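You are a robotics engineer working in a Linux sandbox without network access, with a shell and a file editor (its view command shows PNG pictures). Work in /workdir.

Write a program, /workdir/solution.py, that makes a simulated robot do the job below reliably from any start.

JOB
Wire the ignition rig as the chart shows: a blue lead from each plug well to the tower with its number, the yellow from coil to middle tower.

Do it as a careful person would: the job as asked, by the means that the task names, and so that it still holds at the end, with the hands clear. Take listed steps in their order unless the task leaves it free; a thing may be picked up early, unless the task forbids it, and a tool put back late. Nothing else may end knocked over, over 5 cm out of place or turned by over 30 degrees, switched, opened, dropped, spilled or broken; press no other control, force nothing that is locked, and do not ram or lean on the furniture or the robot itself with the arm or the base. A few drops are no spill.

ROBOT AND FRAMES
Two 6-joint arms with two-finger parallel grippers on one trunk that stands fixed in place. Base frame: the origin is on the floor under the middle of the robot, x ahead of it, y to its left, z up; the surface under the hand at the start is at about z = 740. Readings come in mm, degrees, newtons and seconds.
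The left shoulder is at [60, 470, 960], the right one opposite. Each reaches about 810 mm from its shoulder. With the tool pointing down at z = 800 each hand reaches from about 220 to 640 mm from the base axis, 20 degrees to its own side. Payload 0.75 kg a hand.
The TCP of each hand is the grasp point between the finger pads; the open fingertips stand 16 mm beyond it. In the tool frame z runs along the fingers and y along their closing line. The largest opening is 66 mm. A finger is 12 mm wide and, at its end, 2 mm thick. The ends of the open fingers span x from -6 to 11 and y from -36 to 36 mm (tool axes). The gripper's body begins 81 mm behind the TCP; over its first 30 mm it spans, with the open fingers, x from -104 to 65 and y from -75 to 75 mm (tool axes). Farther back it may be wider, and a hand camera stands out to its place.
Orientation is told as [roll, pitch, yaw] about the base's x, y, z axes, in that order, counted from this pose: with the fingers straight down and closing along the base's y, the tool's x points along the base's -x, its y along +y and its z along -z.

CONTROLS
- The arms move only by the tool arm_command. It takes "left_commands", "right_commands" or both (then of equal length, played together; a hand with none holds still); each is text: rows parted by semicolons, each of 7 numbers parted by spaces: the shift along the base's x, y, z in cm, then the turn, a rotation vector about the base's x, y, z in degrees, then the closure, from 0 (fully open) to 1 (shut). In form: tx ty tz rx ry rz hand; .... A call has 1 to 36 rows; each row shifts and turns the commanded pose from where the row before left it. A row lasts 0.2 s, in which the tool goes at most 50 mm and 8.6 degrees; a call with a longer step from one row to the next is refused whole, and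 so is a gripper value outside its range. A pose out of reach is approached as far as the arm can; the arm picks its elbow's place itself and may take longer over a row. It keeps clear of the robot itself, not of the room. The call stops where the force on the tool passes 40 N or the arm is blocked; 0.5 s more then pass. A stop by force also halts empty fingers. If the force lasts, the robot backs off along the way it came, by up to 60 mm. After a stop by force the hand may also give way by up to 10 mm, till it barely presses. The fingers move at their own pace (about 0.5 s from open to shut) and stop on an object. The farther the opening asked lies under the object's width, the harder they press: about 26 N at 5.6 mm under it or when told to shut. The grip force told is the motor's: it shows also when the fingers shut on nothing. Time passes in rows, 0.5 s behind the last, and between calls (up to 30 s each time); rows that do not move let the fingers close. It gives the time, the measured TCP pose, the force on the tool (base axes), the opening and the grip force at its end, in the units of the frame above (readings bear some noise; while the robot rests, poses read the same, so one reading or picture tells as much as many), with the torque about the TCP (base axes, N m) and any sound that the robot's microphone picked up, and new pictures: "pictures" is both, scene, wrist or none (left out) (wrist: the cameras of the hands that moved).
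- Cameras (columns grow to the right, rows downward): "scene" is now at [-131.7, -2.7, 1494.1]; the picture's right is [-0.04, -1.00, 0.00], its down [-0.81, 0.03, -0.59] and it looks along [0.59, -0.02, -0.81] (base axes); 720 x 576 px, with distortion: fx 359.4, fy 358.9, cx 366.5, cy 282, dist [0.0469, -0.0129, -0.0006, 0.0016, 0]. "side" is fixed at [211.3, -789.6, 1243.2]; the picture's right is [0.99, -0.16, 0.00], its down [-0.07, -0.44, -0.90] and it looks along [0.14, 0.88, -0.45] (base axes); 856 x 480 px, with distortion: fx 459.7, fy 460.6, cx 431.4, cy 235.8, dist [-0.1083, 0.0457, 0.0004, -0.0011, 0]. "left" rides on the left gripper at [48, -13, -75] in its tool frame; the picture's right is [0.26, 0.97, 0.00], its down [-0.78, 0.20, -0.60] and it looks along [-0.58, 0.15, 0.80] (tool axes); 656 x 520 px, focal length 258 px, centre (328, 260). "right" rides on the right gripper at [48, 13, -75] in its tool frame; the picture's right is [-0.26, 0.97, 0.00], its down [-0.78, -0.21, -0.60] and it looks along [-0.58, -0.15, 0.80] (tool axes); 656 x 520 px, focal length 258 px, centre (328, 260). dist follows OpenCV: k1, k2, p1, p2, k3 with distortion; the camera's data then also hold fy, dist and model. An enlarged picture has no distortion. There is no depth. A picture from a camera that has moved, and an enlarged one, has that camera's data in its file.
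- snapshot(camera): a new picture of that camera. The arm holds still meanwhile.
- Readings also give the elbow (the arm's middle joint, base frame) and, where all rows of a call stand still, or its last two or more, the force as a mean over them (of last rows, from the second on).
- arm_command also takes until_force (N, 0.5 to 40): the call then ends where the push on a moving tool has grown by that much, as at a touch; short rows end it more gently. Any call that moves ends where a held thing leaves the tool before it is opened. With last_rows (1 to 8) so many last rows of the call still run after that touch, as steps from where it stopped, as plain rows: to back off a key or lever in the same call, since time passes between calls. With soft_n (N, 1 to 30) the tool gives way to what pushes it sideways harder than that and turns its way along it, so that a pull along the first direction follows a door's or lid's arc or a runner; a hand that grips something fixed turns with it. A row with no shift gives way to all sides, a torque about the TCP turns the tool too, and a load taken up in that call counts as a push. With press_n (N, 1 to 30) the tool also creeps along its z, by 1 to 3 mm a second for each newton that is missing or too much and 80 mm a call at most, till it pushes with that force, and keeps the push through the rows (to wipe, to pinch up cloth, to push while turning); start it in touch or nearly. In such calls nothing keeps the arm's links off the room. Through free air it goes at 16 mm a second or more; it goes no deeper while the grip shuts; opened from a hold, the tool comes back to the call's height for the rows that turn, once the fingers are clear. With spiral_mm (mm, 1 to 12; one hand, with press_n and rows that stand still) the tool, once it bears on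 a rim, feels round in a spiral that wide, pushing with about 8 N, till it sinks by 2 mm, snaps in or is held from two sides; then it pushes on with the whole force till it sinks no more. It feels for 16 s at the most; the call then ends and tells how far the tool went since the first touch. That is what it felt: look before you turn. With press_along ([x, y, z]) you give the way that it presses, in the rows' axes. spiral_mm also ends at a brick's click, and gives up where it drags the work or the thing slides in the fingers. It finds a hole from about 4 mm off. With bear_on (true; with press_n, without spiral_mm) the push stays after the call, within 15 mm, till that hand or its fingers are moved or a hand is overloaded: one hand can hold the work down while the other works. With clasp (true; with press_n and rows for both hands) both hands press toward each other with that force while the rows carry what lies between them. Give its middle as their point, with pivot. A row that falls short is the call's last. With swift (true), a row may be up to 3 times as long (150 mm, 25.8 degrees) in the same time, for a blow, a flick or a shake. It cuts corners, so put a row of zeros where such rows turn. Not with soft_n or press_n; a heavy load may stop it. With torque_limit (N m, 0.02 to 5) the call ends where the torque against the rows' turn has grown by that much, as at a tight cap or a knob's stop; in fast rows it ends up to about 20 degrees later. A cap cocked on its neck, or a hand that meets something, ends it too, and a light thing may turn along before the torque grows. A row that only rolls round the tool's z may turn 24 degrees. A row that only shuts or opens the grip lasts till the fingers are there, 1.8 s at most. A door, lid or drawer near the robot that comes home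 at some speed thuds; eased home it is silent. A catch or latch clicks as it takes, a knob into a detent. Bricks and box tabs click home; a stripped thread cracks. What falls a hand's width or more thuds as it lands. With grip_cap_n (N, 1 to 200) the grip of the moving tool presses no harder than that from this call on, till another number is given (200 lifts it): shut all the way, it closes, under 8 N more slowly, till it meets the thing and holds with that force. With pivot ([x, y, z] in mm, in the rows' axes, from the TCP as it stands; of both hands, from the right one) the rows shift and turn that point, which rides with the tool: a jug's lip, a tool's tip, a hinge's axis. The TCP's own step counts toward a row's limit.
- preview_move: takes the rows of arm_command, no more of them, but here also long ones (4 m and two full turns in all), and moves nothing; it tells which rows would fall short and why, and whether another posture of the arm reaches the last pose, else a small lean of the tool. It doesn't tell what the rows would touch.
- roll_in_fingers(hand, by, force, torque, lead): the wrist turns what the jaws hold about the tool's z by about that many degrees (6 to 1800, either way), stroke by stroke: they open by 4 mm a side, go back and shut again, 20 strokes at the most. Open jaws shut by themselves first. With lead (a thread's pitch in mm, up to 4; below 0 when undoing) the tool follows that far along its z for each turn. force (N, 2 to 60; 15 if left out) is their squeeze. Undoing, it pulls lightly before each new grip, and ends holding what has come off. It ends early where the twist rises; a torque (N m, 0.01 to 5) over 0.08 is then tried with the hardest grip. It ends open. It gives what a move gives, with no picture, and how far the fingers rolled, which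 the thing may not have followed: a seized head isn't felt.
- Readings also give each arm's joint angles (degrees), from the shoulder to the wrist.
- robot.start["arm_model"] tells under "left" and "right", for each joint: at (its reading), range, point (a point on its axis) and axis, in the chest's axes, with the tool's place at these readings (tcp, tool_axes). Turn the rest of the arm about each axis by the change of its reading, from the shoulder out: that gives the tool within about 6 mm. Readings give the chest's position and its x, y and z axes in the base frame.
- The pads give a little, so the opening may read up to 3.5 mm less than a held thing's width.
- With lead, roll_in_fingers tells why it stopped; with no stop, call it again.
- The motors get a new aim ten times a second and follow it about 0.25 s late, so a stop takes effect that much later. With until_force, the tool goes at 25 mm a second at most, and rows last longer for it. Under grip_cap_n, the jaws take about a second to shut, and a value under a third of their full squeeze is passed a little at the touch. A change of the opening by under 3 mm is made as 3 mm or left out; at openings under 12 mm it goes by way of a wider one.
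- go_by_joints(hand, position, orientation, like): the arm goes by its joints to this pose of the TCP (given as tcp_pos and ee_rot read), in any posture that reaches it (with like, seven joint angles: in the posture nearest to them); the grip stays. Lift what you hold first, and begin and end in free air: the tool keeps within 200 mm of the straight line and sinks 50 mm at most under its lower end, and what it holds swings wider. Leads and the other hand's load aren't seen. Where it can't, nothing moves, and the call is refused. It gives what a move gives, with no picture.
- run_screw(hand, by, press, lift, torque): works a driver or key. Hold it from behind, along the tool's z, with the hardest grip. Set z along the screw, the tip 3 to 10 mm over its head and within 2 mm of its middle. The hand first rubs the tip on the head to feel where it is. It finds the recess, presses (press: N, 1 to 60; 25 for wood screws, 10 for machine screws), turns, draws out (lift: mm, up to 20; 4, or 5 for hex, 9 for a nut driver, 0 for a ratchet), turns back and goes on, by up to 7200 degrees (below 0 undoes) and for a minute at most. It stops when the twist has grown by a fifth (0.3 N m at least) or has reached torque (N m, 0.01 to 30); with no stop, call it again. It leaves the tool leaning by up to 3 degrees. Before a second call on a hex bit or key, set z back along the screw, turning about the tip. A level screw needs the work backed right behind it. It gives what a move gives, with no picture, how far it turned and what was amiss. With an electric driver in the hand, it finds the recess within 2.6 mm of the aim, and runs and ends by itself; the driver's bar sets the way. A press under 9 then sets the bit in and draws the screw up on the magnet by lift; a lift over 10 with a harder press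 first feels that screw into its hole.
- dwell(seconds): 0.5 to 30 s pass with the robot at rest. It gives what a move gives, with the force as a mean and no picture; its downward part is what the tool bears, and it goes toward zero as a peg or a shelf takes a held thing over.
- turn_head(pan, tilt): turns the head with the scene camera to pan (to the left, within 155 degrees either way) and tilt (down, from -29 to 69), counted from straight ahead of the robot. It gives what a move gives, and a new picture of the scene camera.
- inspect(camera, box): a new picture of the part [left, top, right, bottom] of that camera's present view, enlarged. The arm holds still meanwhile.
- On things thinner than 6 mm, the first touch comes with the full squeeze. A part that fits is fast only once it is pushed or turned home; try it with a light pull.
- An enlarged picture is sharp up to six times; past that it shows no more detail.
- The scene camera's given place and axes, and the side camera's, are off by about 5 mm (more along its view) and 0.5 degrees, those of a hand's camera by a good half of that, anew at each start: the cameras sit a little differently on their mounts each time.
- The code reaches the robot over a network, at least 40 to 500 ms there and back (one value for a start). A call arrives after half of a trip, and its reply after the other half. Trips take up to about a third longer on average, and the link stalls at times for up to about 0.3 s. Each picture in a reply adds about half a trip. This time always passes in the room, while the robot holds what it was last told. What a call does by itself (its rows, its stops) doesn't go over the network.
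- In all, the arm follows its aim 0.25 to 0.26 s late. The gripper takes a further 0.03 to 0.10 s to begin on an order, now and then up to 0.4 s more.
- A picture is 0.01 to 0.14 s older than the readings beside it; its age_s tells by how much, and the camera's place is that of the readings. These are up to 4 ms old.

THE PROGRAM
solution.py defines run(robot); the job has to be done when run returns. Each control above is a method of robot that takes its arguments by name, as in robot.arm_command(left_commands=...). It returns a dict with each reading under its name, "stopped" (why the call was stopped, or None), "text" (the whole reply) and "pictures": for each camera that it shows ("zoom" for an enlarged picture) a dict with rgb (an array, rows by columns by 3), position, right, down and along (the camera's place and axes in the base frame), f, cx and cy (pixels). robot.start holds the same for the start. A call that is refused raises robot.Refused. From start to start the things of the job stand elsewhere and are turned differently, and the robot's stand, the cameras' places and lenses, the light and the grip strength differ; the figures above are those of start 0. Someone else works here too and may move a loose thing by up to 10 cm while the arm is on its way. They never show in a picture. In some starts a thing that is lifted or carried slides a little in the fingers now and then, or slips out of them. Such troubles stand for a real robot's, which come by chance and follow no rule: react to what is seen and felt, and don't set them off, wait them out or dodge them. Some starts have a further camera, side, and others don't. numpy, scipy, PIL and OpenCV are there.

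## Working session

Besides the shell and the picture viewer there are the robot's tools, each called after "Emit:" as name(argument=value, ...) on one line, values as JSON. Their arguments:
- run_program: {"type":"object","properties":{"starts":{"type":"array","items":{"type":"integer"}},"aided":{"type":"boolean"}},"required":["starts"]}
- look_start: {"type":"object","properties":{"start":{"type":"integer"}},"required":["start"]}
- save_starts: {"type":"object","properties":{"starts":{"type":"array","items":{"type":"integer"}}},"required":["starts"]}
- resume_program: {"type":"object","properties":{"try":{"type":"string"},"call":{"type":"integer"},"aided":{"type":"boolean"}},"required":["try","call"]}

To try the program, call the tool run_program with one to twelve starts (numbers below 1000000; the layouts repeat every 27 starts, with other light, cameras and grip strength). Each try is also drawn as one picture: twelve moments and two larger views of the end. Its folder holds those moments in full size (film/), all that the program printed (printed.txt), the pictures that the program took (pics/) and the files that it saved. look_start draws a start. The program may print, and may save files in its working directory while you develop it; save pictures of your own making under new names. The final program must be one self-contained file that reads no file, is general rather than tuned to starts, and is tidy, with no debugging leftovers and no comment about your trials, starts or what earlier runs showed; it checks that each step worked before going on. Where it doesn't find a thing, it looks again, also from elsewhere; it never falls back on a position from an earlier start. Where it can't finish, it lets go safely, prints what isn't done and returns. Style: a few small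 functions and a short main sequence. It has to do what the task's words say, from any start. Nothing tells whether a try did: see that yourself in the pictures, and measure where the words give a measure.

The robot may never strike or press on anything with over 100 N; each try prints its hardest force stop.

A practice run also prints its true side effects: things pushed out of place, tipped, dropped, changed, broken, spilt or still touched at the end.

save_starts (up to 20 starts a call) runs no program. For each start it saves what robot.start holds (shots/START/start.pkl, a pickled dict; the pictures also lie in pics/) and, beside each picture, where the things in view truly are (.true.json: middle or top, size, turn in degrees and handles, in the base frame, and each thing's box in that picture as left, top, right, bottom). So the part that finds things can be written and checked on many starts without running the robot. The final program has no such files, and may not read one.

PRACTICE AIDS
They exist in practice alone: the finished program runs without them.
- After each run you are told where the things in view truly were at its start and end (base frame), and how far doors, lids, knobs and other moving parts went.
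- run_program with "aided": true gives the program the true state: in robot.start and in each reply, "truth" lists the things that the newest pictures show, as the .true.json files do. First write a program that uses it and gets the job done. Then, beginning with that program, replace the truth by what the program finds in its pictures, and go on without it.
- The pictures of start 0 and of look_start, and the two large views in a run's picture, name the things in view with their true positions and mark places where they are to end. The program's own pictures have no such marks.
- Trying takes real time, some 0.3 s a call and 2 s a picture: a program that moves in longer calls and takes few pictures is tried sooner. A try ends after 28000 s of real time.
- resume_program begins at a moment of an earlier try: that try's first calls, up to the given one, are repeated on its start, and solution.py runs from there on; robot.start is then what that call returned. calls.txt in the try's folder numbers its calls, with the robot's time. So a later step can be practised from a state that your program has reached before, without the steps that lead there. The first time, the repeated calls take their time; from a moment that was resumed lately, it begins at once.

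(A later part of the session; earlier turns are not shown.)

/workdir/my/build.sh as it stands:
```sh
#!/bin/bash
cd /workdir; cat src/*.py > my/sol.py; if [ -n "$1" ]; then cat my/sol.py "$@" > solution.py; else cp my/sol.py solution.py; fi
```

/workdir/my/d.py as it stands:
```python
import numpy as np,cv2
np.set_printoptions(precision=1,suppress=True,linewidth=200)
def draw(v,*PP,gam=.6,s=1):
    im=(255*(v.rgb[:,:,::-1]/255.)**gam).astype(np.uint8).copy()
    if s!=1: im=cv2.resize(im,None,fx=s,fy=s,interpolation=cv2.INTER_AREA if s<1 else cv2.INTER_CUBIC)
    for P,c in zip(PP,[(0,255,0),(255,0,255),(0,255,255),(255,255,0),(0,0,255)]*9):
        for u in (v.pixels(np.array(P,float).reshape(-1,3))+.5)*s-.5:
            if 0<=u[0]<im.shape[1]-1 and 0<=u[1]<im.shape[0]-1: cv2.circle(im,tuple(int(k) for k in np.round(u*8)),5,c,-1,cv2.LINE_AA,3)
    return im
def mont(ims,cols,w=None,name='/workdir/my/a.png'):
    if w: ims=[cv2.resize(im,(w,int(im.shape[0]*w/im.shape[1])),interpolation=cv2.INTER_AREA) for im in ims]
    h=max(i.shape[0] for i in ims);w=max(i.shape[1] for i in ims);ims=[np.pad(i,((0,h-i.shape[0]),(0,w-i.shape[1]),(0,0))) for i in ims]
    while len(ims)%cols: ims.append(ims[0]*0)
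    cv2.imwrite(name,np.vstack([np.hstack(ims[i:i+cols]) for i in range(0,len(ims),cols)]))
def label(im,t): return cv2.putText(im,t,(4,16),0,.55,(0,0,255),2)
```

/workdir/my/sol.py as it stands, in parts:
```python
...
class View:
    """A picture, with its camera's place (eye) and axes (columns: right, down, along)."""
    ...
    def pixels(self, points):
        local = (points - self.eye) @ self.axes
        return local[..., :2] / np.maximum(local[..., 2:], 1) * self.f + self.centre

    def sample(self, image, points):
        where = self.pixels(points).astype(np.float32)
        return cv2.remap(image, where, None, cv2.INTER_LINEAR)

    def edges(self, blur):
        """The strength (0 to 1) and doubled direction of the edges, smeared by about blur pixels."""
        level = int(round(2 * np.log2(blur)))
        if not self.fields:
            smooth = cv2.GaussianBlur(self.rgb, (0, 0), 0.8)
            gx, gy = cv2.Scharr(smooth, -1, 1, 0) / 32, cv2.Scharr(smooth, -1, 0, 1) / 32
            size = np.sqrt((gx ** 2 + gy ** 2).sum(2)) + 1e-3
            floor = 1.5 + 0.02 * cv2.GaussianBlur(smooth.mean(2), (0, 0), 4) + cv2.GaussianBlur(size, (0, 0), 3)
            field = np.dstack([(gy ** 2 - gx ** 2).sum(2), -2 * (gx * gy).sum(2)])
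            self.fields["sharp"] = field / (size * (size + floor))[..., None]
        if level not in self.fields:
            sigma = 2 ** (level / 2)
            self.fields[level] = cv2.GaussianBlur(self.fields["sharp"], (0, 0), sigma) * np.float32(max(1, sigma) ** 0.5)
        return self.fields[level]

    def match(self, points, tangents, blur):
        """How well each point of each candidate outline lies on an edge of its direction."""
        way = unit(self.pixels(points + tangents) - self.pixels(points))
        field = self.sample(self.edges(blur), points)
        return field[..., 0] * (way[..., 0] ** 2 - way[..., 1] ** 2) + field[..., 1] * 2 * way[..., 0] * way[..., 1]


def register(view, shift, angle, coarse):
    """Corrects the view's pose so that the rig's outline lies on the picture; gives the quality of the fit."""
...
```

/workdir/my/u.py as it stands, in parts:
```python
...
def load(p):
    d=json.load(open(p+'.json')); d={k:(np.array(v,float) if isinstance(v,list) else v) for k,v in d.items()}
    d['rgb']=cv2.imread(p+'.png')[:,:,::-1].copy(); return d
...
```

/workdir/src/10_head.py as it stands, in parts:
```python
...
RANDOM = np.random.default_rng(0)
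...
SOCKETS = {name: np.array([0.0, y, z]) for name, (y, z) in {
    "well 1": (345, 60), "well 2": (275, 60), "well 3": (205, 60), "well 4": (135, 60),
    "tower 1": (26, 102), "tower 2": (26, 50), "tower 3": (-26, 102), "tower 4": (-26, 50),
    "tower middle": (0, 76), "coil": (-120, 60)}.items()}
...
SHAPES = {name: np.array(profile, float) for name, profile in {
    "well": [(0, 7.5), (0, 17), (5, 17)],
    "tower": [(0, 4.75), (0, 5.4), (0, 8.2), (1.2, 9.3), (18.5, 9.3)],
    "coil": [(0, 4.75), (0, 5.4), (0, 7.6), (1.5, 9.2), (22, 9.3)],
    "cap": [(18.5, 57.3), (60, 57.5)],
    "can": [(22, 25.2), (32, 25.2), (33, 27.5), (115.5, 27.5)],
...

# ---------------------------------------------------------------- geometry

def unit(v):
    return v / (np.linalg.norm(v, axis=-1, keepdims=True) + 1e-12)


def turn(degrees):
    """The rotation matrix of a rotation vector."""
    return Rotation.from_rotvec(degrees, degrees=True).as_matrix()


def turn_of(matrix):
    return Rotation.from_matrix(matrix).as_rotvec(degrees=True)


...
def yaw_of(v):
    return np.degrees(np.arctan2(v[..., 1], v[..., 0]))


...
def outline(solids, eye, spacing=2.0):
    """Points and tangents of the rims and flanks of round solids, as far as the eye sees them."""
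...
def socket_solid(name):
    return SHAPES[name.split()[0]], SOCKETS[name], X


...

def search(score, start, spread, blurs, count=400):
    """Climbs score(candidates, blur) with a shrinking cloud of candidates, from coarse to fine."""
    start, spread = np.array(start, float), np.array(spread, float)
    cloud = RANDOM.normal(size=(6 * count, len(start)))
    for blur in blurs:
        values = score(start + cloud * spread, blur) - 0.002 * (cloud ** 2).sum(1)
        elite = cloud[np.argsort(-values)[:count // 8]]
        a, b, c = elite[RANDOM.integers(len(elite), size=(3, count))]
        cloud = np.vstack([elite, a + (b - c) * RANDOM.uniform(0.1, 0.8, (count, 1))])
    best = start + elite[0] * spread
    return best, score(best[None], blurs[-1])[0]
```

```bash
cd /workdir; python3 - <<'EOF'
s=open('src/10_head.py').read()
a=s.index('LINES = ');b=s.index('def search')
s=s[:a]+'''def straight_edges(lines, spacing):
    runs = [np.linspace(a, b, int(np.linalg.norm(b - a) / spacing) + 2)[1:-1] for a, b in np.array(lines, float)]
    return np.vstack(runs), np.vstack([0 * run + unit(run[1] - run[0]) for run in runs])


def rig_outline(eye):
    solids = [socket_solid(name) for name in SOCKETS]
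    solids += [(SHAPES["cap"], SOCKETS["tower middle"], X), (SHAPES["can"], SOCKETS["coil"], X)]
    return [np.vstack(part) for part in zip(outline(solids, eye, 4.0), straight_edges(RIG_EDGES, 12))]


'''+s[b:]
s=s.replace('''

# ---------------------------------------------------------------- geometry''','''
# The trim strips of the rig's head and two edges of its plate; edges of an open finger in the tool's frame.
RIG_EDGES = [((4.2, 103, 107), (4.2, 377, 107)), ((4.2, 103, 35.7), (4.2, 377, 35.7)),
             ((0.5, -190, -1), (0.5, 400, -1)), ((0, -190, 3), (120, -190, 3))]
FINGER_EDGES = np.array([((12.2, 52, -10), (8.9, 33.8, 16)), ((7.8, 33, 16), (-1, 33, 16)), ((-1, 33, 16), (-9.8, 33, -35))])


# ---------------------------------------------------------------- geometry''')
open('src/10_head.py','w').write(s)
s=open('src/20_view.py').read()
s=s.replace('''    def edges(self, blur):''','''    def box(self, points, most=6.0):
        """The part of the picture that shows the points, to be enlarged by at most so many times."""
        size = np.array(self.rgb.shape[1::-1])
        where = self.pixels(np.array(points, float).reshape(-1, 3))
        half = size / 2 * np.clip((np.ptp(where, axis=0) / size).max(), 1 / most, 1)
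        middle = np.clip((where.min(0) + where.max(0)) / 2, half, size - half)
        return [int(round(v)) for v in (*(middle - half), *(middle + half))]

    def edges(self, blur):''')
s+='''class Head:
    """The scene camera. It finds the rig; origin and turned give the rig's frame in the robot's."""

    def __init__(self, robot):
        self.robot = robot
        self.view = View(robot.snapshot(camera="scene")["pictures"]["scene"])
        self.origin, self.turned = self.rough_place()
        self.view.eye, self.view.axes = (self.view.eye - self.origin) @ self.turned, self.turned.T @ self.view.axes
        close = self.look([(0, -200, 0), (0, 410, 0), (60, 410, 130)])
        points, tangents = rig_outline(close.eye)

        def score(places, blur):
            turns = turn(-places[:, 3:] * Z)
            return close.match(points @ turns + places[:, None, :3], tangents @ turns, blur).mean(1)

        place, _ = search(score, np.zeros(4), [10, 10, 1, 2], np.geomspace(6, 1, 16), 200)
        self.origin, self.turned = self.origin + self.turned @ place[:3], self.turned @ turn(place[3] * Z)
        close.eye, close.axes = (close.eye - place[:3]) @ turn(place[3] * Z), turn(-place[3] * Z) @ close.axes
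        self.quality = register(close, [7] * 3, [0.5] * 3, 2)
        self.view.eye, self.view.axes = close.eye, close.axes

    def rough_place(self):
        """Finds the rig by its red head and cap and its blue coil."""
        r, g, b = cv2.split(self.view.rgb + 8)
        red, blue = np.float32(r > 1.8 * np.maximum(g, b)), np.float32(b > 1.5 * r)
        reds = [(8, y, z) for y in range(105, 380, 18) for z in (85, 110)] + [(25, y, 120) for y in range(-40, 41, 8)]
        others = [(-25, y, 0) for y in range(-50, 380, 20)] + [(30, y, z) for y in (-75, 76, 405) for z in range(40, 120, 10)]
        others += [(90, y, 125) for y in range(-50, 380, 20)]
        blues = [(x, y, 85) for x in (45, 100) for y in (-130, -120, -110)]

        def score(places, blur):
            def share(mask, points):
                placed = np.array(points) @ turn(-places[:, 3:] * Z) + places[:, None, :3]
                return self.view.sample(cv2.GaussianBlur(mask, (0, 0), blur), placed).mean(1)
            return share(red, reds) - share(red, others) + 0.5 * share(blue, blues)

        place, _ = search(score, [500, -120, 740, 0], [70, 90, 2, 5], np.geomspace(6, 1.5, 14))
        return place[:3], turn(place[3] * Z)

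    def look(self, points):
        picture = self.robot.inspect(camera="scene", box=self.view.box(points))["pictures"]["zoom"]
        return View(picture, self.view.eye, self.view.axes)


'''
open('src/20_view.py','w').write(s)
EOF
cat > src/30_arm.py <<'EOF'
# ---------------------------------------------------------------- arms

JOINTS = [0, 1, 3, 4, 5, 6]
DOWN = np.diag([-1.0, 1.0, -1.0])
OPEN = 66.0


def attitude(yaw, tilt, lean=0.0):
    """Tool axes: the fingers point down, tilted toward the heading yaw; the hand leans to the heading's right."""
    return turn(yaw * Z) @ turn(lean * X) @ turn(-tilt * Y) @ DOWN


class Arm:
    """One arm with its camera. A pose is (TCP, tool axes); pose is the true one, as far as it is calibrated."""

    def __init__(self, robot, side):
        self.robot, self.side, self.sign = robot, side, 1 if side == "left" else -1
        model, chest = robot.start["arm_model"][side], np.array(robot.start["chest axes"])
        self.model_joints = np.array(model["at"])[JOINTS]
        self.pivots = np.array(model["point"])[JOINTS] @ chest + robot.start["chest position"]
        self.hinges = unit(np.array(model["axis"])[JOINTS] @ chest)
        self.tool = model["tcp"] @ chest + robot.start["chest position"], turn(turn_of((model["tool_axes"] @ chest).T))
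        self.origin, self.turned, self.offsets = np.zeros(3), np.eye(3), np.zeros(6)
        self.lags = np.array([[-0.3, -1.6, -0.3, -0.2, -0.3, -0.2], [0.3, 0.8, 0.3, 0.2, 0.3, 0.2]])
        self.read(robot.start)
        self.aim, self.opening = self.joints, OPEN
        self.camera = View(robot.start["pictures"][side])
        tcp, axes = self.forward(self.joints)[:2]
        self.camera.eye, self.camera.axes = (self.camera.eye - tcp) @ axes, axes.T @ self.camera.axes

    def read(self, reply):
        told = Rotation.from_euler("xyz", reply[self.side + "_ee_rot"], degrees=True).as_matrix() @ DOWN
        seed = np.array(reply[self.side + "_joint angles"])[JOINTS]
        self.joints = (seed + self.inverse(np.array(reply[self.side + "_tcp_pos"]), told, seed)) / 2
        self.force = reply[self.side + "_force"] @ self.turned
        self.gap = reply[self.side + "_finger_gap"]
        if reply["stopped"]:
            self.aim = self.joints

    def forward(self, joints):
        """The TCP, the tool's axes and the Jacobian (mm and degrees a degree) in the robot's frame."""
        axes, shift, pivots, hinges = np.eye(3), np.zeros(3), [], []
        for pivot, hinge, step in zip(self.pivots, self.hinges, turn(self.hinges * (joints - self.model_joints)[:, None])):
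            pivots.append(axes @ pivot + shift)
            hinges.append(axes @ hinge)
            axes, shift = axes @ step, shift + axes @ (pivot - step @ pivot)
        tcp = axes @ self.tool[0] + shift
        return tcp, axes @ self.tool[1], np.hstack([np.radians(np.cross(hinges, tcp - np.array(pivots))), hinges]).T

    def inverse(self, tcp, axes, joints):
        for _ in range(40):
            now, now_axes, jacobian = self.forward(joints)
            miss = np.r_[tcp - now, turn_of(axes @ now_axes.T)]
            step = np.linalg.solve(jacobian.T @ jacobian + 1e-3 * np.eye(6), jacobian.T @ miss)
            joints = joints + step / max(1, np.abs(step[:5]).max() / 15)
            if np.abs(step).max() < 1e-3:
                break
        return joints

    def pose_at(self, joints):
        tcp, axes, _ = self.forward(joints + self.offsets)
        return (tcp - self.origin) @ self.turned, self.turned.T @ axes

    @property
    def pose(self):
        return self.pose_at(self.joints)

    def joints_for(self, pose):
        joints = self.inverse(self.turned @ pose[0] + self.origin, self.turned @ pose[1], self.model_joints)
        return (joints - self.offsets + 180) % 360 - 180

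    def reaches(self, pose):
        joints = self.joints_for(pose)
        arrives = np.linalg.norm(self.pose_at(joints)[0] - pose[0]) < 1
        return arrives and joints[1] < 66 and joints[2] > 38 and 12 < joints[4] < 122 and abs(joints[5]) < 171

    def path(self, aim, step):
        """Poses on the straight way to the aimed joints, no farther apart than step."""
        start, end = self.forward(self.aim)[0], self.forward(aim)[0]
        rough = [self.forward(joints)[1] for joints in np.linspace(self.aim, aim, 9)]
        swing = 8 * max(np.linalg.norm(turn_of(b @ a.T)) for a, b in zip(rough, rough[1:]))
        return int(max(np.linalg.norm(end - start) / step, swing / min(8, step / 3))) + 1

    def rows(self, aim, count):
        shift = (self.forward(aim)[0] - self.forward(self.aim)[0]) / count / 10
        axes = [self.forward(joints)[1] for joints in np.linspace(self.aim, aim, count + 1)]
        return [" ".join(f"{v:.4f}" for v in (*shift, *turn_of(b @ a.T), 1 - self.opening / OPEN)) for a, b in zip(axes, axes[1:])]

    def place(self, picture):
        tcp, axes = self.pose
        return View(picture, tcp + axes @ self.camera.eye, axes @ self.camera.axes)

    def look(self, points=None, most=4.0):
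        """A picture of the hand's camera: the whole, or the part around the points."""
        if points is None:
            return self.place(self.robot.snapshot(camera=self.side)["pictures"][self.side])
        tcp, axes = self.pose
        box = self.camera.box((points - tcp) @ axes, most)
        return self.place(self.robot.inspect(camera=self.side, box=box)["pictures"]["zoom"])

    def nudge(self, pose, point=np.zeros(3)):
        """A short step that brings a point of the tool to where the pose puts it, allowing for each joint's friction.
        The shoulder sticks hardest, so the other joints stand in for it where it would hardly have to turn."""
        tcp, axes = self.pose
        jacobian = np.kron(np.eye(2), self.turned.T) @ self.forward(self.joints + self.offsets)[2]
        jacobian[:3] += np.radians(np.cross(jacobian[3:].T, axes @ point)).T
        miss = np.r_[pose[0] + pose[1] @ point - tcp - axes @ point, turn_of(pose[1] @ axes.T)]
        weights = np.repeat([1, 0.5], 3)
        step = np.linalg.solve(jacobian, miss)
        if -0.3 < step[1] < 0.1:
            stuck = jacobian * [1, 0, 1, 1, 1, 1] * weights[:, None]
            step = np.linalg.solve(stuck.T @ stuck + 0.01 * np.eye(6), stuck.T @ (miss * weights))
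        before, way = self.joints, (step > 0).astype(int)
        drive({self: np.where(np.abs(step) > 0.04, before + step + self.lags[way, range(6)], self.aim)})
        learnt = np.clip(before + step - self.joints, -0.5, 0.5) * (np.abs(step) > 0.04)
        self.lags[way, range(6)] += learnt * [0.5, 0.7, 0.5, 0.3, 0.3, 0.3]

    def settle(self, pose, point=np.zeros(3), within=1.0, tries=8):
        for _ in range(tries):
            tcp, axes = self.pose
            if np.linalg.norm(pose[0] + pose[1] @ point - tcp - axes @ point) < within:
                break
            self.nudge(pose, point)


def drive(aims, step=30.0):
    """Moves the arms together to their aimed joints, with the fingers at their openings. False after a stop."""
    count = max(arm.path(aim, step) for arm, aim in aims.items())
    rows = {arm: arm.rows(aim, count) for arm, aim in aims.items()}
    for first in range(0, count, 36):
        commands = {arm.side + "_commands": ";".join(rows[arm][first:first + 36]) for arm in aims}
        reply = next(iter(aims)).robot.arm_command(**commands)
        for arm, aim in aims.items():
            arm.aim = aim
            arm.read(reply)
        if reply["stopped"]:
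            return False
    return True


def move(poses, step=30.0):
    aims = {}
    for arm, pose in poses.items():
        joints = arm.joints_for(pose)
        aims[arm] = joints + arm.lags[(joints > arm.joints).astype(int), range(6)]
    return drive(aims, step)


def park(*arms):
    """Takes the hands up and aside, out of the scene camera's view of the leads."""
    move({arm: ((np.array([330, 420 * arm.sign, 1000]) - arm.origin) @ arm.turned, DOWN) for arm in arms}, 45)


def calibrate(arm, head):
    """Finds the camera's place on the hand from the fingertips, and the joints' offsets from views of the rig."""
    arm.origin, arm.turned = head.origin, head.turned
    middle = 250 if arm.sign > 0 else -20
    move({arm: (np.array([-170, middle, 230]), attitude(0, -5))}, 45)
    points, tangents = straight_edges(np.vstack([FINGER_EDGES, FINGER_EDGES * [1, -1, 1]]), 1.5)
    tcp, axes = arm.pose
    view = arm.look(tcp + (points * [1, 1.2, 1]) @ axes.T)
    shift, quality = search(lambda shifts, blur: view.match(tcp + (points - shifts[:, None]) @ axes.T, tangents @ axes.T, blur).mean(1),
                      np.zeros(3), [2.5] * 3, np.geomspace(6, 1, 14), 200)
    arm.camera.eye = arm.camera.eye + shift
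    print('mount', shift, quality)  # DEBUG
    sights = []
    for x, y, z, yaw, tilt in [(-110, 0, 170, 0, 20), (-130, -50, 110, 25, 25), (-130, 40, 120, -30, 25), (-70, -50, 75, 0, 20), (-70, 60, 75, 0, 20)]:
        move({arm: (np.array([x, middle + arm.sign * y, z]), attitude(arm.sign * yaw, tilt))})
        view = arm.look()
        e, A = view.eye, view.axes  # DEBUG
        register(view, [5] * 3, [1.5 if sights else 3] * 3, 6)
        quality = register(view, [3] * 3, [1] * 3, 1.5)
        points, tangents = rig_outline(view.eye)
        points = points[view.match(points[None], tangents, 1)[0] > 0.25]
        print('view %.2f' % quality, len(points), view.eye - e, turn_of(view.axes @ A.T)); dump('cal', view, q=arm.joints)  # DEBUG
        sights.append((arm.joints, points, unit((points - view.eye) @ view.axes)))
        fit_offsets(arm, head, sights)


def fit_offsets(arm, head, sights):
    def misses(values):
        arm.offsets, arm.origin, arm.turned = values[:6], head.origin + values[6:9], turn(values[9:12]) @ head.turned
        out = [values / ([0.5, 1, 1, 2.5, 2.5, 2.5, 6, 6, 6, 0.1, 0.1, 0.5] + [0.3] * 3 + [0.7] * len(sights))]
        for (joints, points, rays), play in zip(sights, values[15:]):
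            tcp, axes = arm.pose_at(joints + play * np.eye(6)[5])
            seen = unit(((points - tcp) @ axes - arm.camera.eye) @ arm.camera.axes @ turn(values[12:15]))
            out.append((seen - rays).ravel() * 1200 / np.sqrt(len(points) + 50))
        return np.concatenate(out)

    best = least_squares(misses, np.zeros(15 + len(sights)))
    misses(best.x)
    print('offsets', best.x, 'cost %.1f' % best.cost)  # DEBUG


EOF
cat > my/dbg.py <<'EOF'


import pickle, time
np.set_printoptions(precision=1, suppress=True, linewidth=200)
_N = [0]
def dump(tag, view, **kw):
    _N[0] += 1
    vs = view if isinstance(view, list) else [view]
    pickle.dump(dict(views=[dict(png=cv2.imencode('.png', v.rgb.astype(np.uint8))[1], f=v.f, centre=v.centre, eye=v.eye, axes=v.axes) for v in vs], **kw), open('%03d_%s.pkl' % (_N[0], tag), 'wb'))
    return _N[0]
EOF
cat >> my/d.py <<'EOF'
def undump(f):
    import pickle,sol
    d=pickle.load(open(f,'rb'));V=[]
    for w in d['views']:
        V.append(sol.View(dict(rgb=cv2.imdecode(w['png'],1),f=w['f'],cx=w['centre'][0]+.5,cy=w['centre'][1]+.5,right=[1,0,0],down=[0,1,0],along=[0,0,1]),w['eye'],w['axes']))
    d['views']=V;d['v']=V[0] if V else None;return d
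EOF
cat > my/e1.py <<'EOF'
def run(robot):
    t0=time.time()
    L,R=Arm(robot,'left'),Arm(robot,'right')
    park(L,R)
    head=Head(robot);print('head',head.origin,turn_of(head.turned),head.quality)
    truth=robot.start['truth']
    dump('survey',[head.look([(x,y,0) for x in (-300,30) for y in ys]) for ys in ((-240,150),(110,510))],truth=truth,origin=head.origin,turned=head.turned)
    for A in (L,R):
        calibrate(A,head);print('t',time.time()-t0)
        # settle test
        for k in range(6):
            pose=(np.array([-70,250 if A is L else -20,75])+RANDOM.normal(size=3)*3,attitude(0,20));E=[]
            for i in range(5):
                A.nudge(pose);E.append(np.linalg.norm(A.pose[0]-pose[0]))
            print('settle',np.array(E),turn_of(A.pose[1]@pose[1].T))
        print(A.lags.round(2).tolist())
        E=[np.array(e) for l in truth if 'lead' in l['name'] for e in l['corners']]
        for t in truth:
            c=np.array(t['centre'])
            if 'boot' in t['name'] and c[1]*A.sign>0 and 255<c[0]<425:
                e=min(E,key=lambda e:np.linalg.norm(e-c));yaw=yaw_of(c-e);p=(c-A.origin)@A.turned
                move({A:(np.r_[p[:2],120],attitude(yaw,20))})
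                move({A:(np.r_[p[:2],50],attitude(yaw,20))})
                dump('hover',A.look(p+np.array([[-30,-50,0],[30,50,0],[30,-50,0],[-30,50,0]])),p=p,yaw=yaw,name=t['name'],pose=A.pose)
        move({A:(A.pose[0]+100*Z,A.pose[1])})
        park(A)
    print('t',time.time()-t0)
EOF
my/build.sh my/dbg.py my/e1.py
```

```text
(no output)
```

Emit:
run_program(starts=[1,4,5,8], aided=true)

```text
start 1: the program ran to its end; ended at 119 s after 108 calls; force stops 0; side effects: none; picture: runs/007_start1/film.png
truly, at the start (base frame, mm): ignition lead middle [283.0, -52.0, 745.0]; plug boot middle [273.0, 203.0, 749.0], turned -174.0 degrees; tower boot middle [293.0, -301.0, 748.0], turned 2.0 degrees; ignition lead middle [349.0, 64.0, 745.0]; plug boot middle [369.0, 317.0, 749.0], turned -11.0 degrees; tower boot middle [364.0, -184.0, 748.0], turned 13.0 degrees; ignition lead middle [415.0, -103.0, 749.0]; plug boot middle [526.0, 122.0, 759.0], turned -82.0 degrees; tower boot middle [372.0, -345.0, 748.0], turned 180.0 degrees; ignition lead middle [510.0, -91.0, 745.0]; plug boot middle [508.0, 164.0, 749.0], turned 4.0 degrees; tower boot middle [479.0, -337.0, 748.0], turned 168.0 degrees; coil lead middle [594.0, -108.0, 768.0]; tower boot middle [466.0, -3.0, 749.0], turned -137.0 degrees; tower boot middle [727.0, -185.0, 830.0], turned 67.0 degrees; flange nut middle [435.0, 330.0, 746.0], turned -90.0 degrees
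truly, at the end (base frame, mm): ignition lead middle [283.0, -52.0, 745.0]; plug boot middle [273.0, 203.0, 749.0], turned -174.0 degrees; tower boot middle [293.0, -301.0, 748.0], turned 2.0 degrees; ignition lead middle [349.0, 64.0, 745.0]; plug boot middle [369.0, 317.0, 749.0], turned -11.0 degrees; tower boot middle [364.0, -184.0, 748.0], turned 13.0 degrees; ignition lead middle [415.0, -103.0, 749.0]; plug boot middle [526.0, 122.0, 759.0], turned -82.0 degrees; tower boot middle [372.0, -345.0, 748.0], turned 180.0 degrees; ignition lead middle [510.0, -91.0, 745.0]; plug boot middle [508.0, 164.0, 749.0], turned 4.0 degrees; tower boot middle [479.0, -337.0, 748.0], turned 168.0 degrees; coil lead middle [594.0, -108.0, 768.0]; tower boot middle [466.0, -3.0, 749.0], turned -137.0 degrees; tower boot middle [727.0, -185.0, 830.0], turned 67.0 degrees; large tappet middle [310.0, 435.0, 754.0], turned -90.0 degrees
head [ 538.4 -173.9  740.2] [ 0.   0.  -0.4] 0.45531421572615693
mount [-0.   2.   2.8] 0.4181240341342684
view 0.15 245 [-2.2  4.7 -1.5] [1.4 2.2 0.3]
offsets [-0.1  0.2  0.3  0.8  1.7 -0.5 -0.6 -0.8 -0.5 -0.  -0.   0.   0.   0.   0.  -0. ] cost 0.5
view 0.14 206 [-0.1  3.1 -0.6] [-0.4  0.  -0.5]
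offsets [-0.1  0.2  0.3  1.   1.4 -0.6 -1.  -2.4 -1.1 -0.  -0.   0.1  0.1 -0.   0.  -0.1  0. ] cost 1.6
view 0.16 236 [ 0.5  0.1 -1.4] [-0.3 -0.6  0.2]
offsets [-0.4 -0.3  0.2  1.6  1.7 -1.6 -1.5 -1.9  2.9  0.   0.  -0.2 -0.2  0.1  0.1 -0.1 -0.1  0.1] cost 5.8
view 0.12 185 [1.9 1.7 0.4] [ 0.1  0.3 -0.4]
offsets [-0.6 -0.1  0.   1.8  1.9 -2.2 -1.6 -1.9  2.9  0.   0.  -0.4 -0.2 -0.1 -0.  -0.1  0.   0.  -0.2] cost 8.9
view 0.11 149 [ 2.  -1.9  0.1] [0.3 0.  0.2]
offsets [-0.5 -0.1 -0.6  1.8  2.5 -2.  -1.6 -3.   5.5  0.1  0.  -0.2 -0.1 -0.   0.   0.  -0.   0.1  0.  -0.3] cost 12.6
t 35.047741651535034
settle [14.9 10.4  9.2  6.6  5. ] [0.3 0.4 0.3]
settle [2.1 0.9 1.5 2.6 2.3] [ 0.3  0.4 -0.2]
settle [3.3 4.5 1.4 0.1 0.7] [ 0.2  0.1 -0.1]
settle [9.2 0.7 4.2 1.1 0.6] [ 0.3  0.2 -0. ]
settle [2.3 1.6 0.8 0.7 1. ] [0.3 0.3 0.2]
settle [12.7  1.7  3.5 12.4  3. ] [ 0.3  0.1 -0.3]
[[0.01, -1.24, -2.4, -0.21, 0.6, -0.04], [0.33, 1.52, -0.45, -0.05, 1.41, 0.41]]
mount [-3.9 -3.   2.8] 0.44974702393726756
view 0.29 492 [-4.5  6.   0. ] [ 2.6  0.4 -6. ]
offsets [-0.1 -0.2  0.1  1.2  0.   4.9  3.5  0.1  1.  -0.   0.   0.2 -0.1 -0.   0.1  0.4] cost 2.7
view 0.23 399 [-0.8  2.   0.8] [ 0.2  0.1 -0.6]
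offsets [-0.1  0.  -0.1  0.9 -0.4  5.3  5.9  0.3  0.2 -0.  -0.   0.3  0.  -0.3 -0.1  0.2  0.2] cost 4.4
view 0.21 383 [-4.1 -3.9 -1.6] [ 0.2 -0.5  0.4]
offsets [-0.2  0.3  0.8  0.3 -1.5  5.7  6.8  0.  -4.4 -0.  -0.   0.4  0.   0.1  0.1  0.2  0.3 -0.1] cost 10.3
view 0.20 359 [0.6 2.8 0.3] [ 0.1 -0.2 -0.7]
offsets [-0.  -0.3  1.3  0.4 -1.5  6.1  4.3 -1.6 -2.3 -0.  -0.   0.3 -0.  -0.1 -0.1  0.2  0.3 -0.2  0.1] cost 14.4
view 0.16 286 [ 1.1  2.1 -1.1] [-0.8 -0.2 -0.7]
offsets [-0.1 -0.3  0.3  0.5 -0.7  5.7  7.3 -0.1  2.7  0.  -0.   0.4 -0.  -0.2 -0.2  0.1  0.2 -0.   0.1  0. ] cost 21.6
t 90.52942180633545
settle [14.8 11.5  8.6  7.2  4.7] [-0.3  0.8 -0.3]
settle [4.3 2.6 0.5 9.6 2.2] [0.2 0.  0.2]
settle [3.3 1.9 2.  1.8 4. ] [ 0.1 -0.1 -0.2]
settle [2.3 1.6 1.5 0.8 1.8] [-0.1  0.3 -0.2]
settle [3.3 2.1 0.3 2.9 2.5] [-0.3  0.5 -0.2]
settle [1.6 3.6 1.8 0.7 1.6] [ 0.   0.1 -0.1]
[[-0.17, -1.55, -1.92, -0.32, 0.54, -0.14], [0.22, 0.83, -1.21, -0.06, 1.08, 0.43]]
t 123.86143660545349

start 4: the program ran to its end; ended at 123 s after 114 calls; force stops 0; side effects: none; picture: runs/007_start4/film.png
truly, at the start (base frame, mm): ignition lead middle [267.0, 70.0, 745.0]; plug boot middle [297.0, 323.0, 749.0], turned -12.0 degrees; tower boot middle [246.0, -179.0, 749.0], turned 175.0 degrees; ignition lead middle [281.0, -47.0, 747.0]; plug boot middle [279.0, 208.0, 756.0], turned 175.0 degrees; tower boot middle [287.0, -296.0, 749.0], turned 0.0 degrees; ignition lead middle [323.0, -56.0, 745.0]; plug boot middle [322.0, 199.0, 749.0], turned -176.0 degrees; tower boot middle [324.0, -306.0, 748.0], turned 0.0 degrees; ignition lead middle [385.0, 27.0, 745.0]; plug boot middle [408.0, 281.0, 749.0], turned 179.0 degrees; tower boot middle [362.0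, -222.0, 748.0], turned -6.0 degrees; coil lead middle [440.0, 20.0, 745.0]; tower boot middle [438.0, 190.0, 748.0], turned 1.0 degrees; tower boot middle [442.0, -149.0, 748.0], turned -179.0 degrees; flange nut middle [385.0, 380.0, 746.0], turned -90.0 degrees
truly, at the end (base frame, mm): ignition lead middle [267.0, 70.0, 745.0]; plug boot middle [297.0, 323.0, 749.0], turned -12.0 degrees; tower boot middle [246.0, -179.0, 749.0], turned 175.0 degrees; ignition lead middle [281.0, -47.0, 747.0]; plug boot middle [279.0, 208.0, 756.0], turned 175.0 degrees; tower boot middle [287.0, -296.0, 749.0], turned 0.0 degrees; ignition lead middle [323.0, -56.0, 745.0]; plug boot middle [322.0, 199.0, 749.0], turned -176.0 degrees; tower boot middle [324.0, -306.0, 748.0], turned 0.0 degrees; ignition lead middle [385.0, 27.0, 745.0]; plug boot middle [408.0, 281.0, 749.0], turned 179.0 degrees; tower boot middle [362.0, -222.0, 748.0], turned -6.0 degrees; coil lead middle [440.0, 20.0, 745.0]; tower boot middle [438.0, 190.0, 748.0], turned 1.0 degrees; tower boot middle [442.0, -149.0, 748.0], turned -179.0 degrees; flange nut middle [385.0, 430.0, 746.0], turned -90.0 degrees
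head [ 492.7 -122.4  741.8] [ 0.  0. -0.] 0.45700726815528137
mount [-1.8  2.7  2.9] 0.4001387116442122
view 0.16 259 [-1.   1.1  0.4] [ 0.5 -0.9 -0.8]
offsets [ 0.1 -0.1  0.  -0.8 -0.  -0.4  1.2 -0.1 -0.2 -0.   0.  -0.  -0.  -0.   0.  -0. ] cost 0.1
view 0.14 212 [-1.4  0.8 -0.1] [-0.3 -0.4 -0.3]
offsets [ 0.2 -0.2  0.2 -1.3 -0.2 -0.   2.2 -0.   0.8  0.  -0.  -0.   0.1  0.  -0.  -0.   0. ] cost 0.7
view 0.16 251 [-0.8 -2.7 -1.7] [0.3 0.2 0.2]
offsets [ 0.4  0.4 -0.6 -2.1  0.3  0.9  5.2 -1.4  1.5  0.  -0.   0.1  0.2 -0.2 -0.1 -0.   0.1 -0. ] cost 7.7
view 0.12 182 [ 0.5  0.1 -0.2] [-0.3 -0.1 -0.2]
offsets [ 0.3  0.1 -0.5 -1.9  0.4  0.5  4.3 -0.6  3.4  0.  -0.   0.1  0.2 -0.2 -0.1  0.   0.2 -0.1 -0.1] cost 8.4
view 0.11 149 [-0.3 -0.8  0.8] [-0.2  0.2  0.4]
offsets [ 0.3  0.2 -0.4 -1.8  0.3  0.7  3.9 -0.6  1.6 -0.  -0.   0.1  0.3 -0.2 -0.1 -0.   0.1 -0.2 -0.2  0.3] cost 10.0
t 32.932239294052124
settle [14.1 10.  11.8  9.6  7.7] [ 0.5  0.6 -0.2]
settle [4.3 1.4 2.2 1.  1.8] [0.2 0.4 0.2]
settle [2.2 1.3 9.  0.8 9.3] [ 0.6  0.5 -0.4]
settle [7.9 1.3 1.6 1.1 0.8] [-0.1  0.1  0. ]
settle [0.7 1.  1.  5.8 1.5] [ 0.2  0.  -0. ]
settle [4.3 0.1 1.7 1.3 3. ] [-0.   0.1  0.1]
[[-0.08, -0.91, -2.07, -0.27, 0.7, -0.08], [0.38, 1.49, -1.02, 0.01, 1.11, 0.25]]
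mount [ 3.1 -2.5  1.8] 0.4564033082146736
view 0.32 518 [-7.1  8.5 -1. ] [ 4.6 -0.5 -5.3]
offsets [ 0.  -0.4  0.1  1.5 -2.   5.   6.2  2.   2.7 -0.   0.   0.2 -0.1 -0.   0.1  0.4] cost 3.9
view 0.26 443 [-0.3  2.4  0.5] [ 0.1 -0.3 -0.8]
offsets [ 0.1 -0.5 -0.   1.2 -1.8  5.4  6.9  1.2  3.9 -0.   0.   0.1 -0.  -0.1  0.1  0.2  0.2] cost 4.9
view 0.18 332 [-2.6 -1.6  1.7] [ 0.1 -0.  -0.3]
offsets [-0.1 -0.6  0.9  1.2 -2.7  5.4  6.4 -0.1 -0.3  0.   0.   0.3  0.  -0.2 -0.   0.1  0.2  0.2] cost 8.1
view 0.20 349 [-0.8 -0.6  0.1] [0.3 0.2 0.1]
offsets [ 0.2 -0.4  0.8  1.  -2.8  6.2  5.6  0.9 -0.8 -0.   0.  -0.  -0.1 -0.2 -0.   0.1  0.1  0.2  0. ] cost 11.8
view 0.18 305 [1.1 1.6 0.9] [-0.5  0.2 -0.8]
offsets [ 0.2 -0.2  0.3  1.2 -2.3  6.2  6.1  2.2 -0.2  0.1  0.  -0.1  0.1 -0.1 -0.   0.1 -0.   0.1 -0.   0.3] cost 17.0
t 91.87425947189331
settle [11.9  8.1  7.5  7.2  3.8] [-0.2  0.4  0.1]
settle [2.9 1.9 3.5 1.3 1. ] [ 0.1 -0.2  0.2]
settle [2.2 3.9 3.8 1.5 1.1] [-0.3  0.3 -0.1]
settle [1.3 1.6 1.6 0.8 1.6] [0.1 0.1 0.2]
settle [2.4 0.7 0.9 1.9 1. ] [-0.2 -0.   0.2]
settle [1.8 1.7 1.  0.9 0.9] [0.2 0.1 0. ]
[[-0.19, -1.17, -1.69, 0.03, 0.51, -0.26], [0.29, 1.18, -0.89, 0.3, 0.9, 0.12]]
t 123.40728664398193

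start 5: the program ran to its end; ended at 122 s after 111 calls; force stops 0; side effects: none; picture: runs/007_start5/film.png
truly, at the start (base frame, mm): ignition lead middle [227.0, -3.0, 745.0]; plug boot middle [227.0, 252.0, 749.0], turned -176.0 degrees; tower boot middle [227.0, -253.0, 748.0], turned -1.0 degrees; ignition lead middle [290.0, 11.0, 745.0]; plug boot middle [297.0, 266.0, 749.0], turned -178.0 degrees; tower boot middle [283.0, -238.0, 748.0], turned -2.0 degrees; ignition lead middle [336.0, -20.0, 745.0]; plug boot middle [336.0, 235.0, 749.0], turned -175.0 degrees; tower boot middle [336.0, -270.0, 748.0], turned 178.0 degrees; ignition lead middle [427.0, 35.0, 745.0]; plug boot middle [463.0, 284.0, 749.0], turned -178.0 degrees; tower boot middle [351.0, -202.0, 748.0], turned -18.0 degrees; coil lead middle [440.0, 35.0, 751.0]; tower boot middle [374.0, 190.0, 749.0], turned 26.0 degrees; tower boot middle [481.0, -129.0, 748.0], turned -168.0 degrees; flange nut middle [385.0, 380.0, 746.0], turned -90.0 degrees
truly, at the end (base frame, mm): ignition lead middle [227.0, -3.0, 745.0]; plug boot middle [227.0, 252.0, 749.0], turned -176.0 degrees; tower boot middle [227.0, -253.0, 748.0], turned -1.0 degrees; ignition lead middle [290.0, 11.0, 745.0]; plug boot middle [297.0, 266.0, 749.0], turned -178.0 degrees; tower boot middle [283.0, -238.0, 748.0], turned -2.0 degrees; ignition lead middle [336.0, -20.0, 745.0]; plug boot middle [336.0, 235.0, 749.0], turned -175.0 degrees; tower boot middle [336.0, -270.0, 748.0], turned 178.0 degrees; ignition lead middle [427.0, 35.0, 745.0]; plug boot middle [463.0, 284.0, 749.0], turned -178.0 degrees; tower boot middle [351.0, -202.0, 748.0], turned -18.0 degrees; coil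 lead middle [440.0, 35.0, 751.0]; tower boot middle [374.0, 190.0, 749.0], turned 26.0 degrees; tower boot middle [481.0, -129.0, 748.0], turned -168.0 degrees; flange nut middle [385.0, 430.0, 746.0], turned -90.0 degrees
[-0.7  0.8  4.4] 0.3466159655851726
view 0.08 151 [ 0.9  1.9 -4.2] [ 2.6 -1.4  0.9]
offsets [ 0.   0.3  0.1 -2.5  1.4  0.8  0.5  2.3  0.2 -0.   0.  -0.1 -0.   0.   0.   0.1] cost 1.0
view 0.08 156 [ 1.5  4.9 -2.6] [ 0.3  0.3 -1. ]
offsets [-0.2  0.8 -0.3 -1.4  1.3 -0.  -1.9 -0.7 -3.4 -0.   0.   0.  -0.3 -0.1 -0.   0.2 -0.2] cost 5.9
view 0.07 138 [ 3.6 -4.3 -2. ] [-0.4  0.   0.9]
offsets [-0.2  0.7 -2.1 -1.4  3.3 -0.2 -1.  -0.4  6.6  0.   0.  -0.1 -0.3 -0.2 -0.1 -0.  -0.8  0.8] cost 13.9
view 0.06 105 [ 4.2  4.1 -0.8] [-0.4 -0.4 -0.2]
offsets [-1.1  0.9 -2.6 -1.   3.8 -2.2 -0.9  0.6  7.   0.   0.  -1.  -0.2 -0.8 -0.6 -0.3 -0.5  0.5  0.1] cost 36.0
view 0.10 145 [-1.3 -1.5  1.3] [ 0.8 -0.6 -1.5]
offsets [-1.   1.3 -2.5 -0.6  3.7 -2.1 -2.8  0.6  1.2 -0.1  0.1 -0.8 -0.1 -0.9 -0.6  0.3 -0.1  0.7  0.6 -1.7] cost 60.6
t 32.83968377113342
settle [15.1 11.8 12.1 12.4  9.8] [ 0.7  0.7 -0.3]
settle [2.9 2.7 5.9 5.2 1.7] [0.3 0.2 0.1]
settle [ 3.6  1.1  0.8  1.9 17.2] [ 1.1  1.  -0.5]
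settle [13.1  3.   2.7  2.2 15.1] [ 1.3  1.2 -0.1]
settle [3.6 2.5 1.  1.  1. ] [ 0.2 -0.1  0.1]
settle [9.4 1.7 6.9 1.6 1.8] [0.1 0.  0.2]
[[-0.08, -1.19, -3.16, -0.17, 0.15, -0.2], [0.2, 1.76, -0.95, 0.17, 1.99, 0.08]]
mount [-1.4 -2.8  3.7] 0.4262916342179982
view 0.08 214 [-1.3 -3.5  2.6] [ 7.5 -3.6  2.2]
offsets [-0.1 -1.4  0.5  0.7 -7.   0.1  6.  13.3  3.6 -0.   0.  -0.4 -0.   0.1  0.1  0. ] cost 9.6
view 0.07 156 [-7.3 -1.6  8.8] [-2.6 -1.1 -0.7]
offsets [ 1.3 -1.7  0.7  3.4 -3.3  1.6 -8.6  6.4 -4.1  0.   0.1 -1.9 -2.2  1.1  1.  -0.5  0.6] cost 106.9
view 0.05 128 [-1.9  7.6 -0.7] [2.6 1.4 1.2]
offsets [  1.2   2.9   2.   -1.8  -7.6   6.5   2.9   2.6 -23.9  -0.2  -0.2  -1.3  -2.4   2.3   1.9  -0.5   2.3  -1.3] cost 373.4
view 0.06 141 [1.4 2.9 7.3] [-2.6 -2.6 -0.3]
offsets [ -1.8   1.2   4.6  -0.3  -8.4  -0.7   3.4 -10.6 -34.7   0.1  -0.    2.4  -1.5   2.9   2.4  -0.5   1.8  -0.6  -0.8] cost 880.3
view 0.03 79 [ 5.6 -2.9  6.2] [-1.5 -3.5 -2.1]
offsets [ -3.1   1.9  -2.2   3.1  -1.2  -5.7  27.1   3.3 -15.7   1.   -0.1   3.6  -1.6   6.1   3.3   0.7   1.1  -1.4  -2.4   1.6] cost 1584.1
t 92.67156553268433
settle [11.5  7.   3.   1.6  0.9] [-0.4  0.3  0.3]
settle [2.5 2.8 1.8 1.3 1. ] [-0.4  0.2 -0.5]
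settle [4.6 1.9 1.7 0.6 1.8] [ 0.1 -0.3  0. ]
settle [1.2 1.  1.  0.7 1.1] [-0.8  0.4 -0.2]
settle [0.8 0.8 0.8 1.4 0.7] [-0.4 -0.1 -0.1]
settle [0.8 2.1 0.9 0.6 1.6] [-0.3  0.2 -0.2]
[[-0.07, -1.2, -1.24, 0.39, 0.19, -0.49], [0.22, 0.91, -0.26, 0.47, 0.58, -0.09]]
t 124.74334001541138

start 8: the program ran to its end; ended at 140 s after 111 calls; force stops 0; side effects: none; picture: runs/007_start8/film.png
truly, at the start (base frame, mm): ignition lead middle [241.0, -19.0, 745.0]; plug boot middle [252.0, 236.0, 749.0], turned -179.0 degrees; tower boot middle [231.0, -268.0, 748.0], turned -3.0 degrees; ignition lead middle [297.0, -64.0, 745.0]; plug boot middle [293.0, 191.0, 749.0], turned -175.0 degrees; tower boot middle [301.0, -314.0, 748.0], turned 0.0 degrees; ignition lead middle [430.0, -26.0, 745.0]; plug boot middle [444.0, 229.0, 749.0], turned -179.0 degrees; tower boot middle [417.0, -275.0, 748.0], turned 179.0 degrees; ignition lead middle [381.0, -1.0, 745.0]; plug boot middle [394.0, 254.0, 749.0], turned -179.0 degrees; tower boot middle [370.0, -250.0, 748.0], turned -3.0 degrees; coil lead middle [439.0, -48.0, 748.0]; tower boot middle [405.0, 118.0, 749.0], turned 12.0 degrees; tower boot middle [452.0, -216.0, 748.0], turned -178.0 degrees; flange nut middle [385.0, 380.0, 746.0], turned -90.0 degrees
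truly, at the end (base frame, mm): ignition lead middle [241.0, -19.0, 745.0]; plug boot middle [252.0, 236.0, 749.0], turned -179.0 degrees; tower boot middle [231.0, -268.0, 748.0], turned -3.0 degrees; ignition lead middle [297.0, -64.0, 745.0]; plug boot middle [293.0, 191.0, 749.0], turned -175.0 degrees; tower boot middle [301.0, -314.0, 748.0], turned 0.0 degrees; ignition lead middle [430.0, -26.0, 745.0]; plug boot middle [444.0, 229.0, 749.0], turned -179.0 degrees; tower boot middle [417.0, -275.0, 748.0], turned 179.0 degrees; ignition lead middle [381.0, -1.0, 745.0]; plug boot middle [394.0, 254.0, 749.0], turned -179.0 degrees; tower boot middle [370.0, -250.0, 748.0], turned -3.0 degrees; coil lead middle [439.0, -48.0, 748.0]; tower boot middle [405.0, 118.0, 749.0], turned 12.0 degrees; tower boot middle [452.0, -216.0, 748.0], turned -178.0 degrees; flange nut middle [385.0, 430.0, 746.0], turned -90.0 degrees
head [ 501.9 -130.   740.3] [ 0.   0.  -0.3] 0.43529599271737746
mount [0.6 2.7 1.6] 0.3830298583311237
view 0.18 271 [ 7.2 -5.7 -4.2] [ 0.4 -1.5 -0.9]
offsets [ 0.   0.5 -0.3 -1.6 -0.9  0.  -3.   4.6  1.7 -0.  -0.  -0.  -0.   0.   0.   0. ] cost 0.9
view 0.13 204 [-0.5 -1.5  1. ] [-0.  -0.4  0.5]
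offsets [ 0.2  0.3 -0.2 -2.  -0.5  0.7 -2.9  6.5  2.9  0.  -0.   0.1  0.  -0.1 -0.1 -0.2  0.2] cost 1.9
view 0.17 251 [ 0.5 -0.3  0.2] [0.1 0.  0.1]
offsets [ 0.2  0.2 -0.2 -1.9 -0.3  0.7 -3.8  6.6  2.9 -0.   0.   0.2  0.1 -0.  -0.  -0.2  0.2  0. ] cost 2.3
view 0.12 176 [-0.5 -0.5 -0.1] [ 0.  -0.3 -0.1]
offsets [ 0.2 -0.3  0.2 -1.7 -0.3  0.6 -4.8  7.9  4.9 -0.   0.   0.2  0.1  0.1  0.1 -0.1  0.3  0.  -0.1] cost 3.4
view 0.11 153 [0.1 1.7 0.1] [ 0.1 -0.  -0.1]
offsets [ 0.1 -0.1 -0.2 -1.6 -0.1  0.4 -4.1  6.7  4.9 -0.1  0.   0.1  0.2 -0.1 -0.  -0.2  0.1 -0.  -0.4  0.4] cost 11.4
t 36.32681059837341
settle [10.9  6.6  7.1  6.7  3.8] [0.5 0.5 0.2]
settle [5.2 8.2 4.1 5.6 2.6] [0.3 0.1 0.1]
settle [0.8 1.3 1.  1.  1.7] [ 0.1  0.2 -0.1]
settle [2.5 0.4 0.4 0.5 0.7] [0. 0. 0.]
settle [0.6 0.9 0.3 0.6 0.9] [ 0.5  0.2 -0.1]
settle [3.1 1.4 0.7 0.6 0.4] [-0.1 -0.1  0. ]
[[-0.2, -1.28, -1.94, -0.06, 0.3, -0.22], [0.21, 1.49, -0.59, 0.15, 1.02, 0.08]]
mount [-0.1  1.9  2.8] 0.3174892351370844
view 0.32 520 [ 6.  -0.6 -1. ] [-0.2 -1.   1.3]
offsets [-0.1  0.1 -0.1 -1.  -0.7 -0.7 -2.8  0.1  0.7 -0.  -0.  -0.   0.   0.  -0.  -0.1] cost 0.3
view 0.26 450 [-0.2  0.3 -0.1] [ 0.2 -0.  -0.1]
offsets [-0.1  0.2 -0.2 -1.1 -1.  -0.6 -1.7  0.6  1.  -0.  -0.   0.   0.1 -0.1 -0.1 -0.1  0.1] cost 0.5
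view 0.21 366 [-1.6 -0.8 -0.7] [-0.1  0.1 -0. ]
offsets [ 0.   0.7 -0.  -1.8 -1.4  0.3 -0.9  1.1 -2.2  0.  -0.  -0.1  0.2  0.   0.  -0.2  0.1  0.1] cost 2.8
view 0.22 368 [0.6 1.5 0.4] [ 0.2  0.1 -0.1]
offsets [ 0.1 -0.1  0.2 -1.5 -1.1  0.3 -3.  -0.4  2.1 -0.  -0.  -0.2  0.1 -0.1 -0.1 -0.1  0.1  0.1 -0.1] cost 6.3
view 0.15 274 [ 0.3 -0.9  0.5] [-0.4  0.2  0. ]
offsets [-0.   0.1 -0.3 -1.4 -0.8 -0.1 -1.3  0.9  3.   0.1  0.  -0.1  0.2  0.  -0.1 -0.2  0.1  0.2 -0.3  0.2] cost 11.8
t 102.48970246315002
settle [10.5  6.4  6.   3.9  0.9] [-0.5  0.4 -0.2]
settle [4.  2.1 0.6 0.6 0.5] [-0.3  0.1 -0.1]
settle [2.3 0.9 0.6 0.3 1. ] [-0.4  0.2 -0.2]
settle [1.5 1.  6.2 4.5 3. ] [-0.   0.1  0.2]
settle [2.4 1.  0.5 0.7 0.9] [-0.5  0.2 -0.2]
settle [3.1 2.4 1.6 0.7 3.3] [-0.1  0.4  0.2]
[[-0.37, -1.23, -1.44, 0.19, 0.08, -0.42], [-0.02, 1.33, -0.94, 0.3, 0.45, 0.04]]
t 138.25641417503357
```

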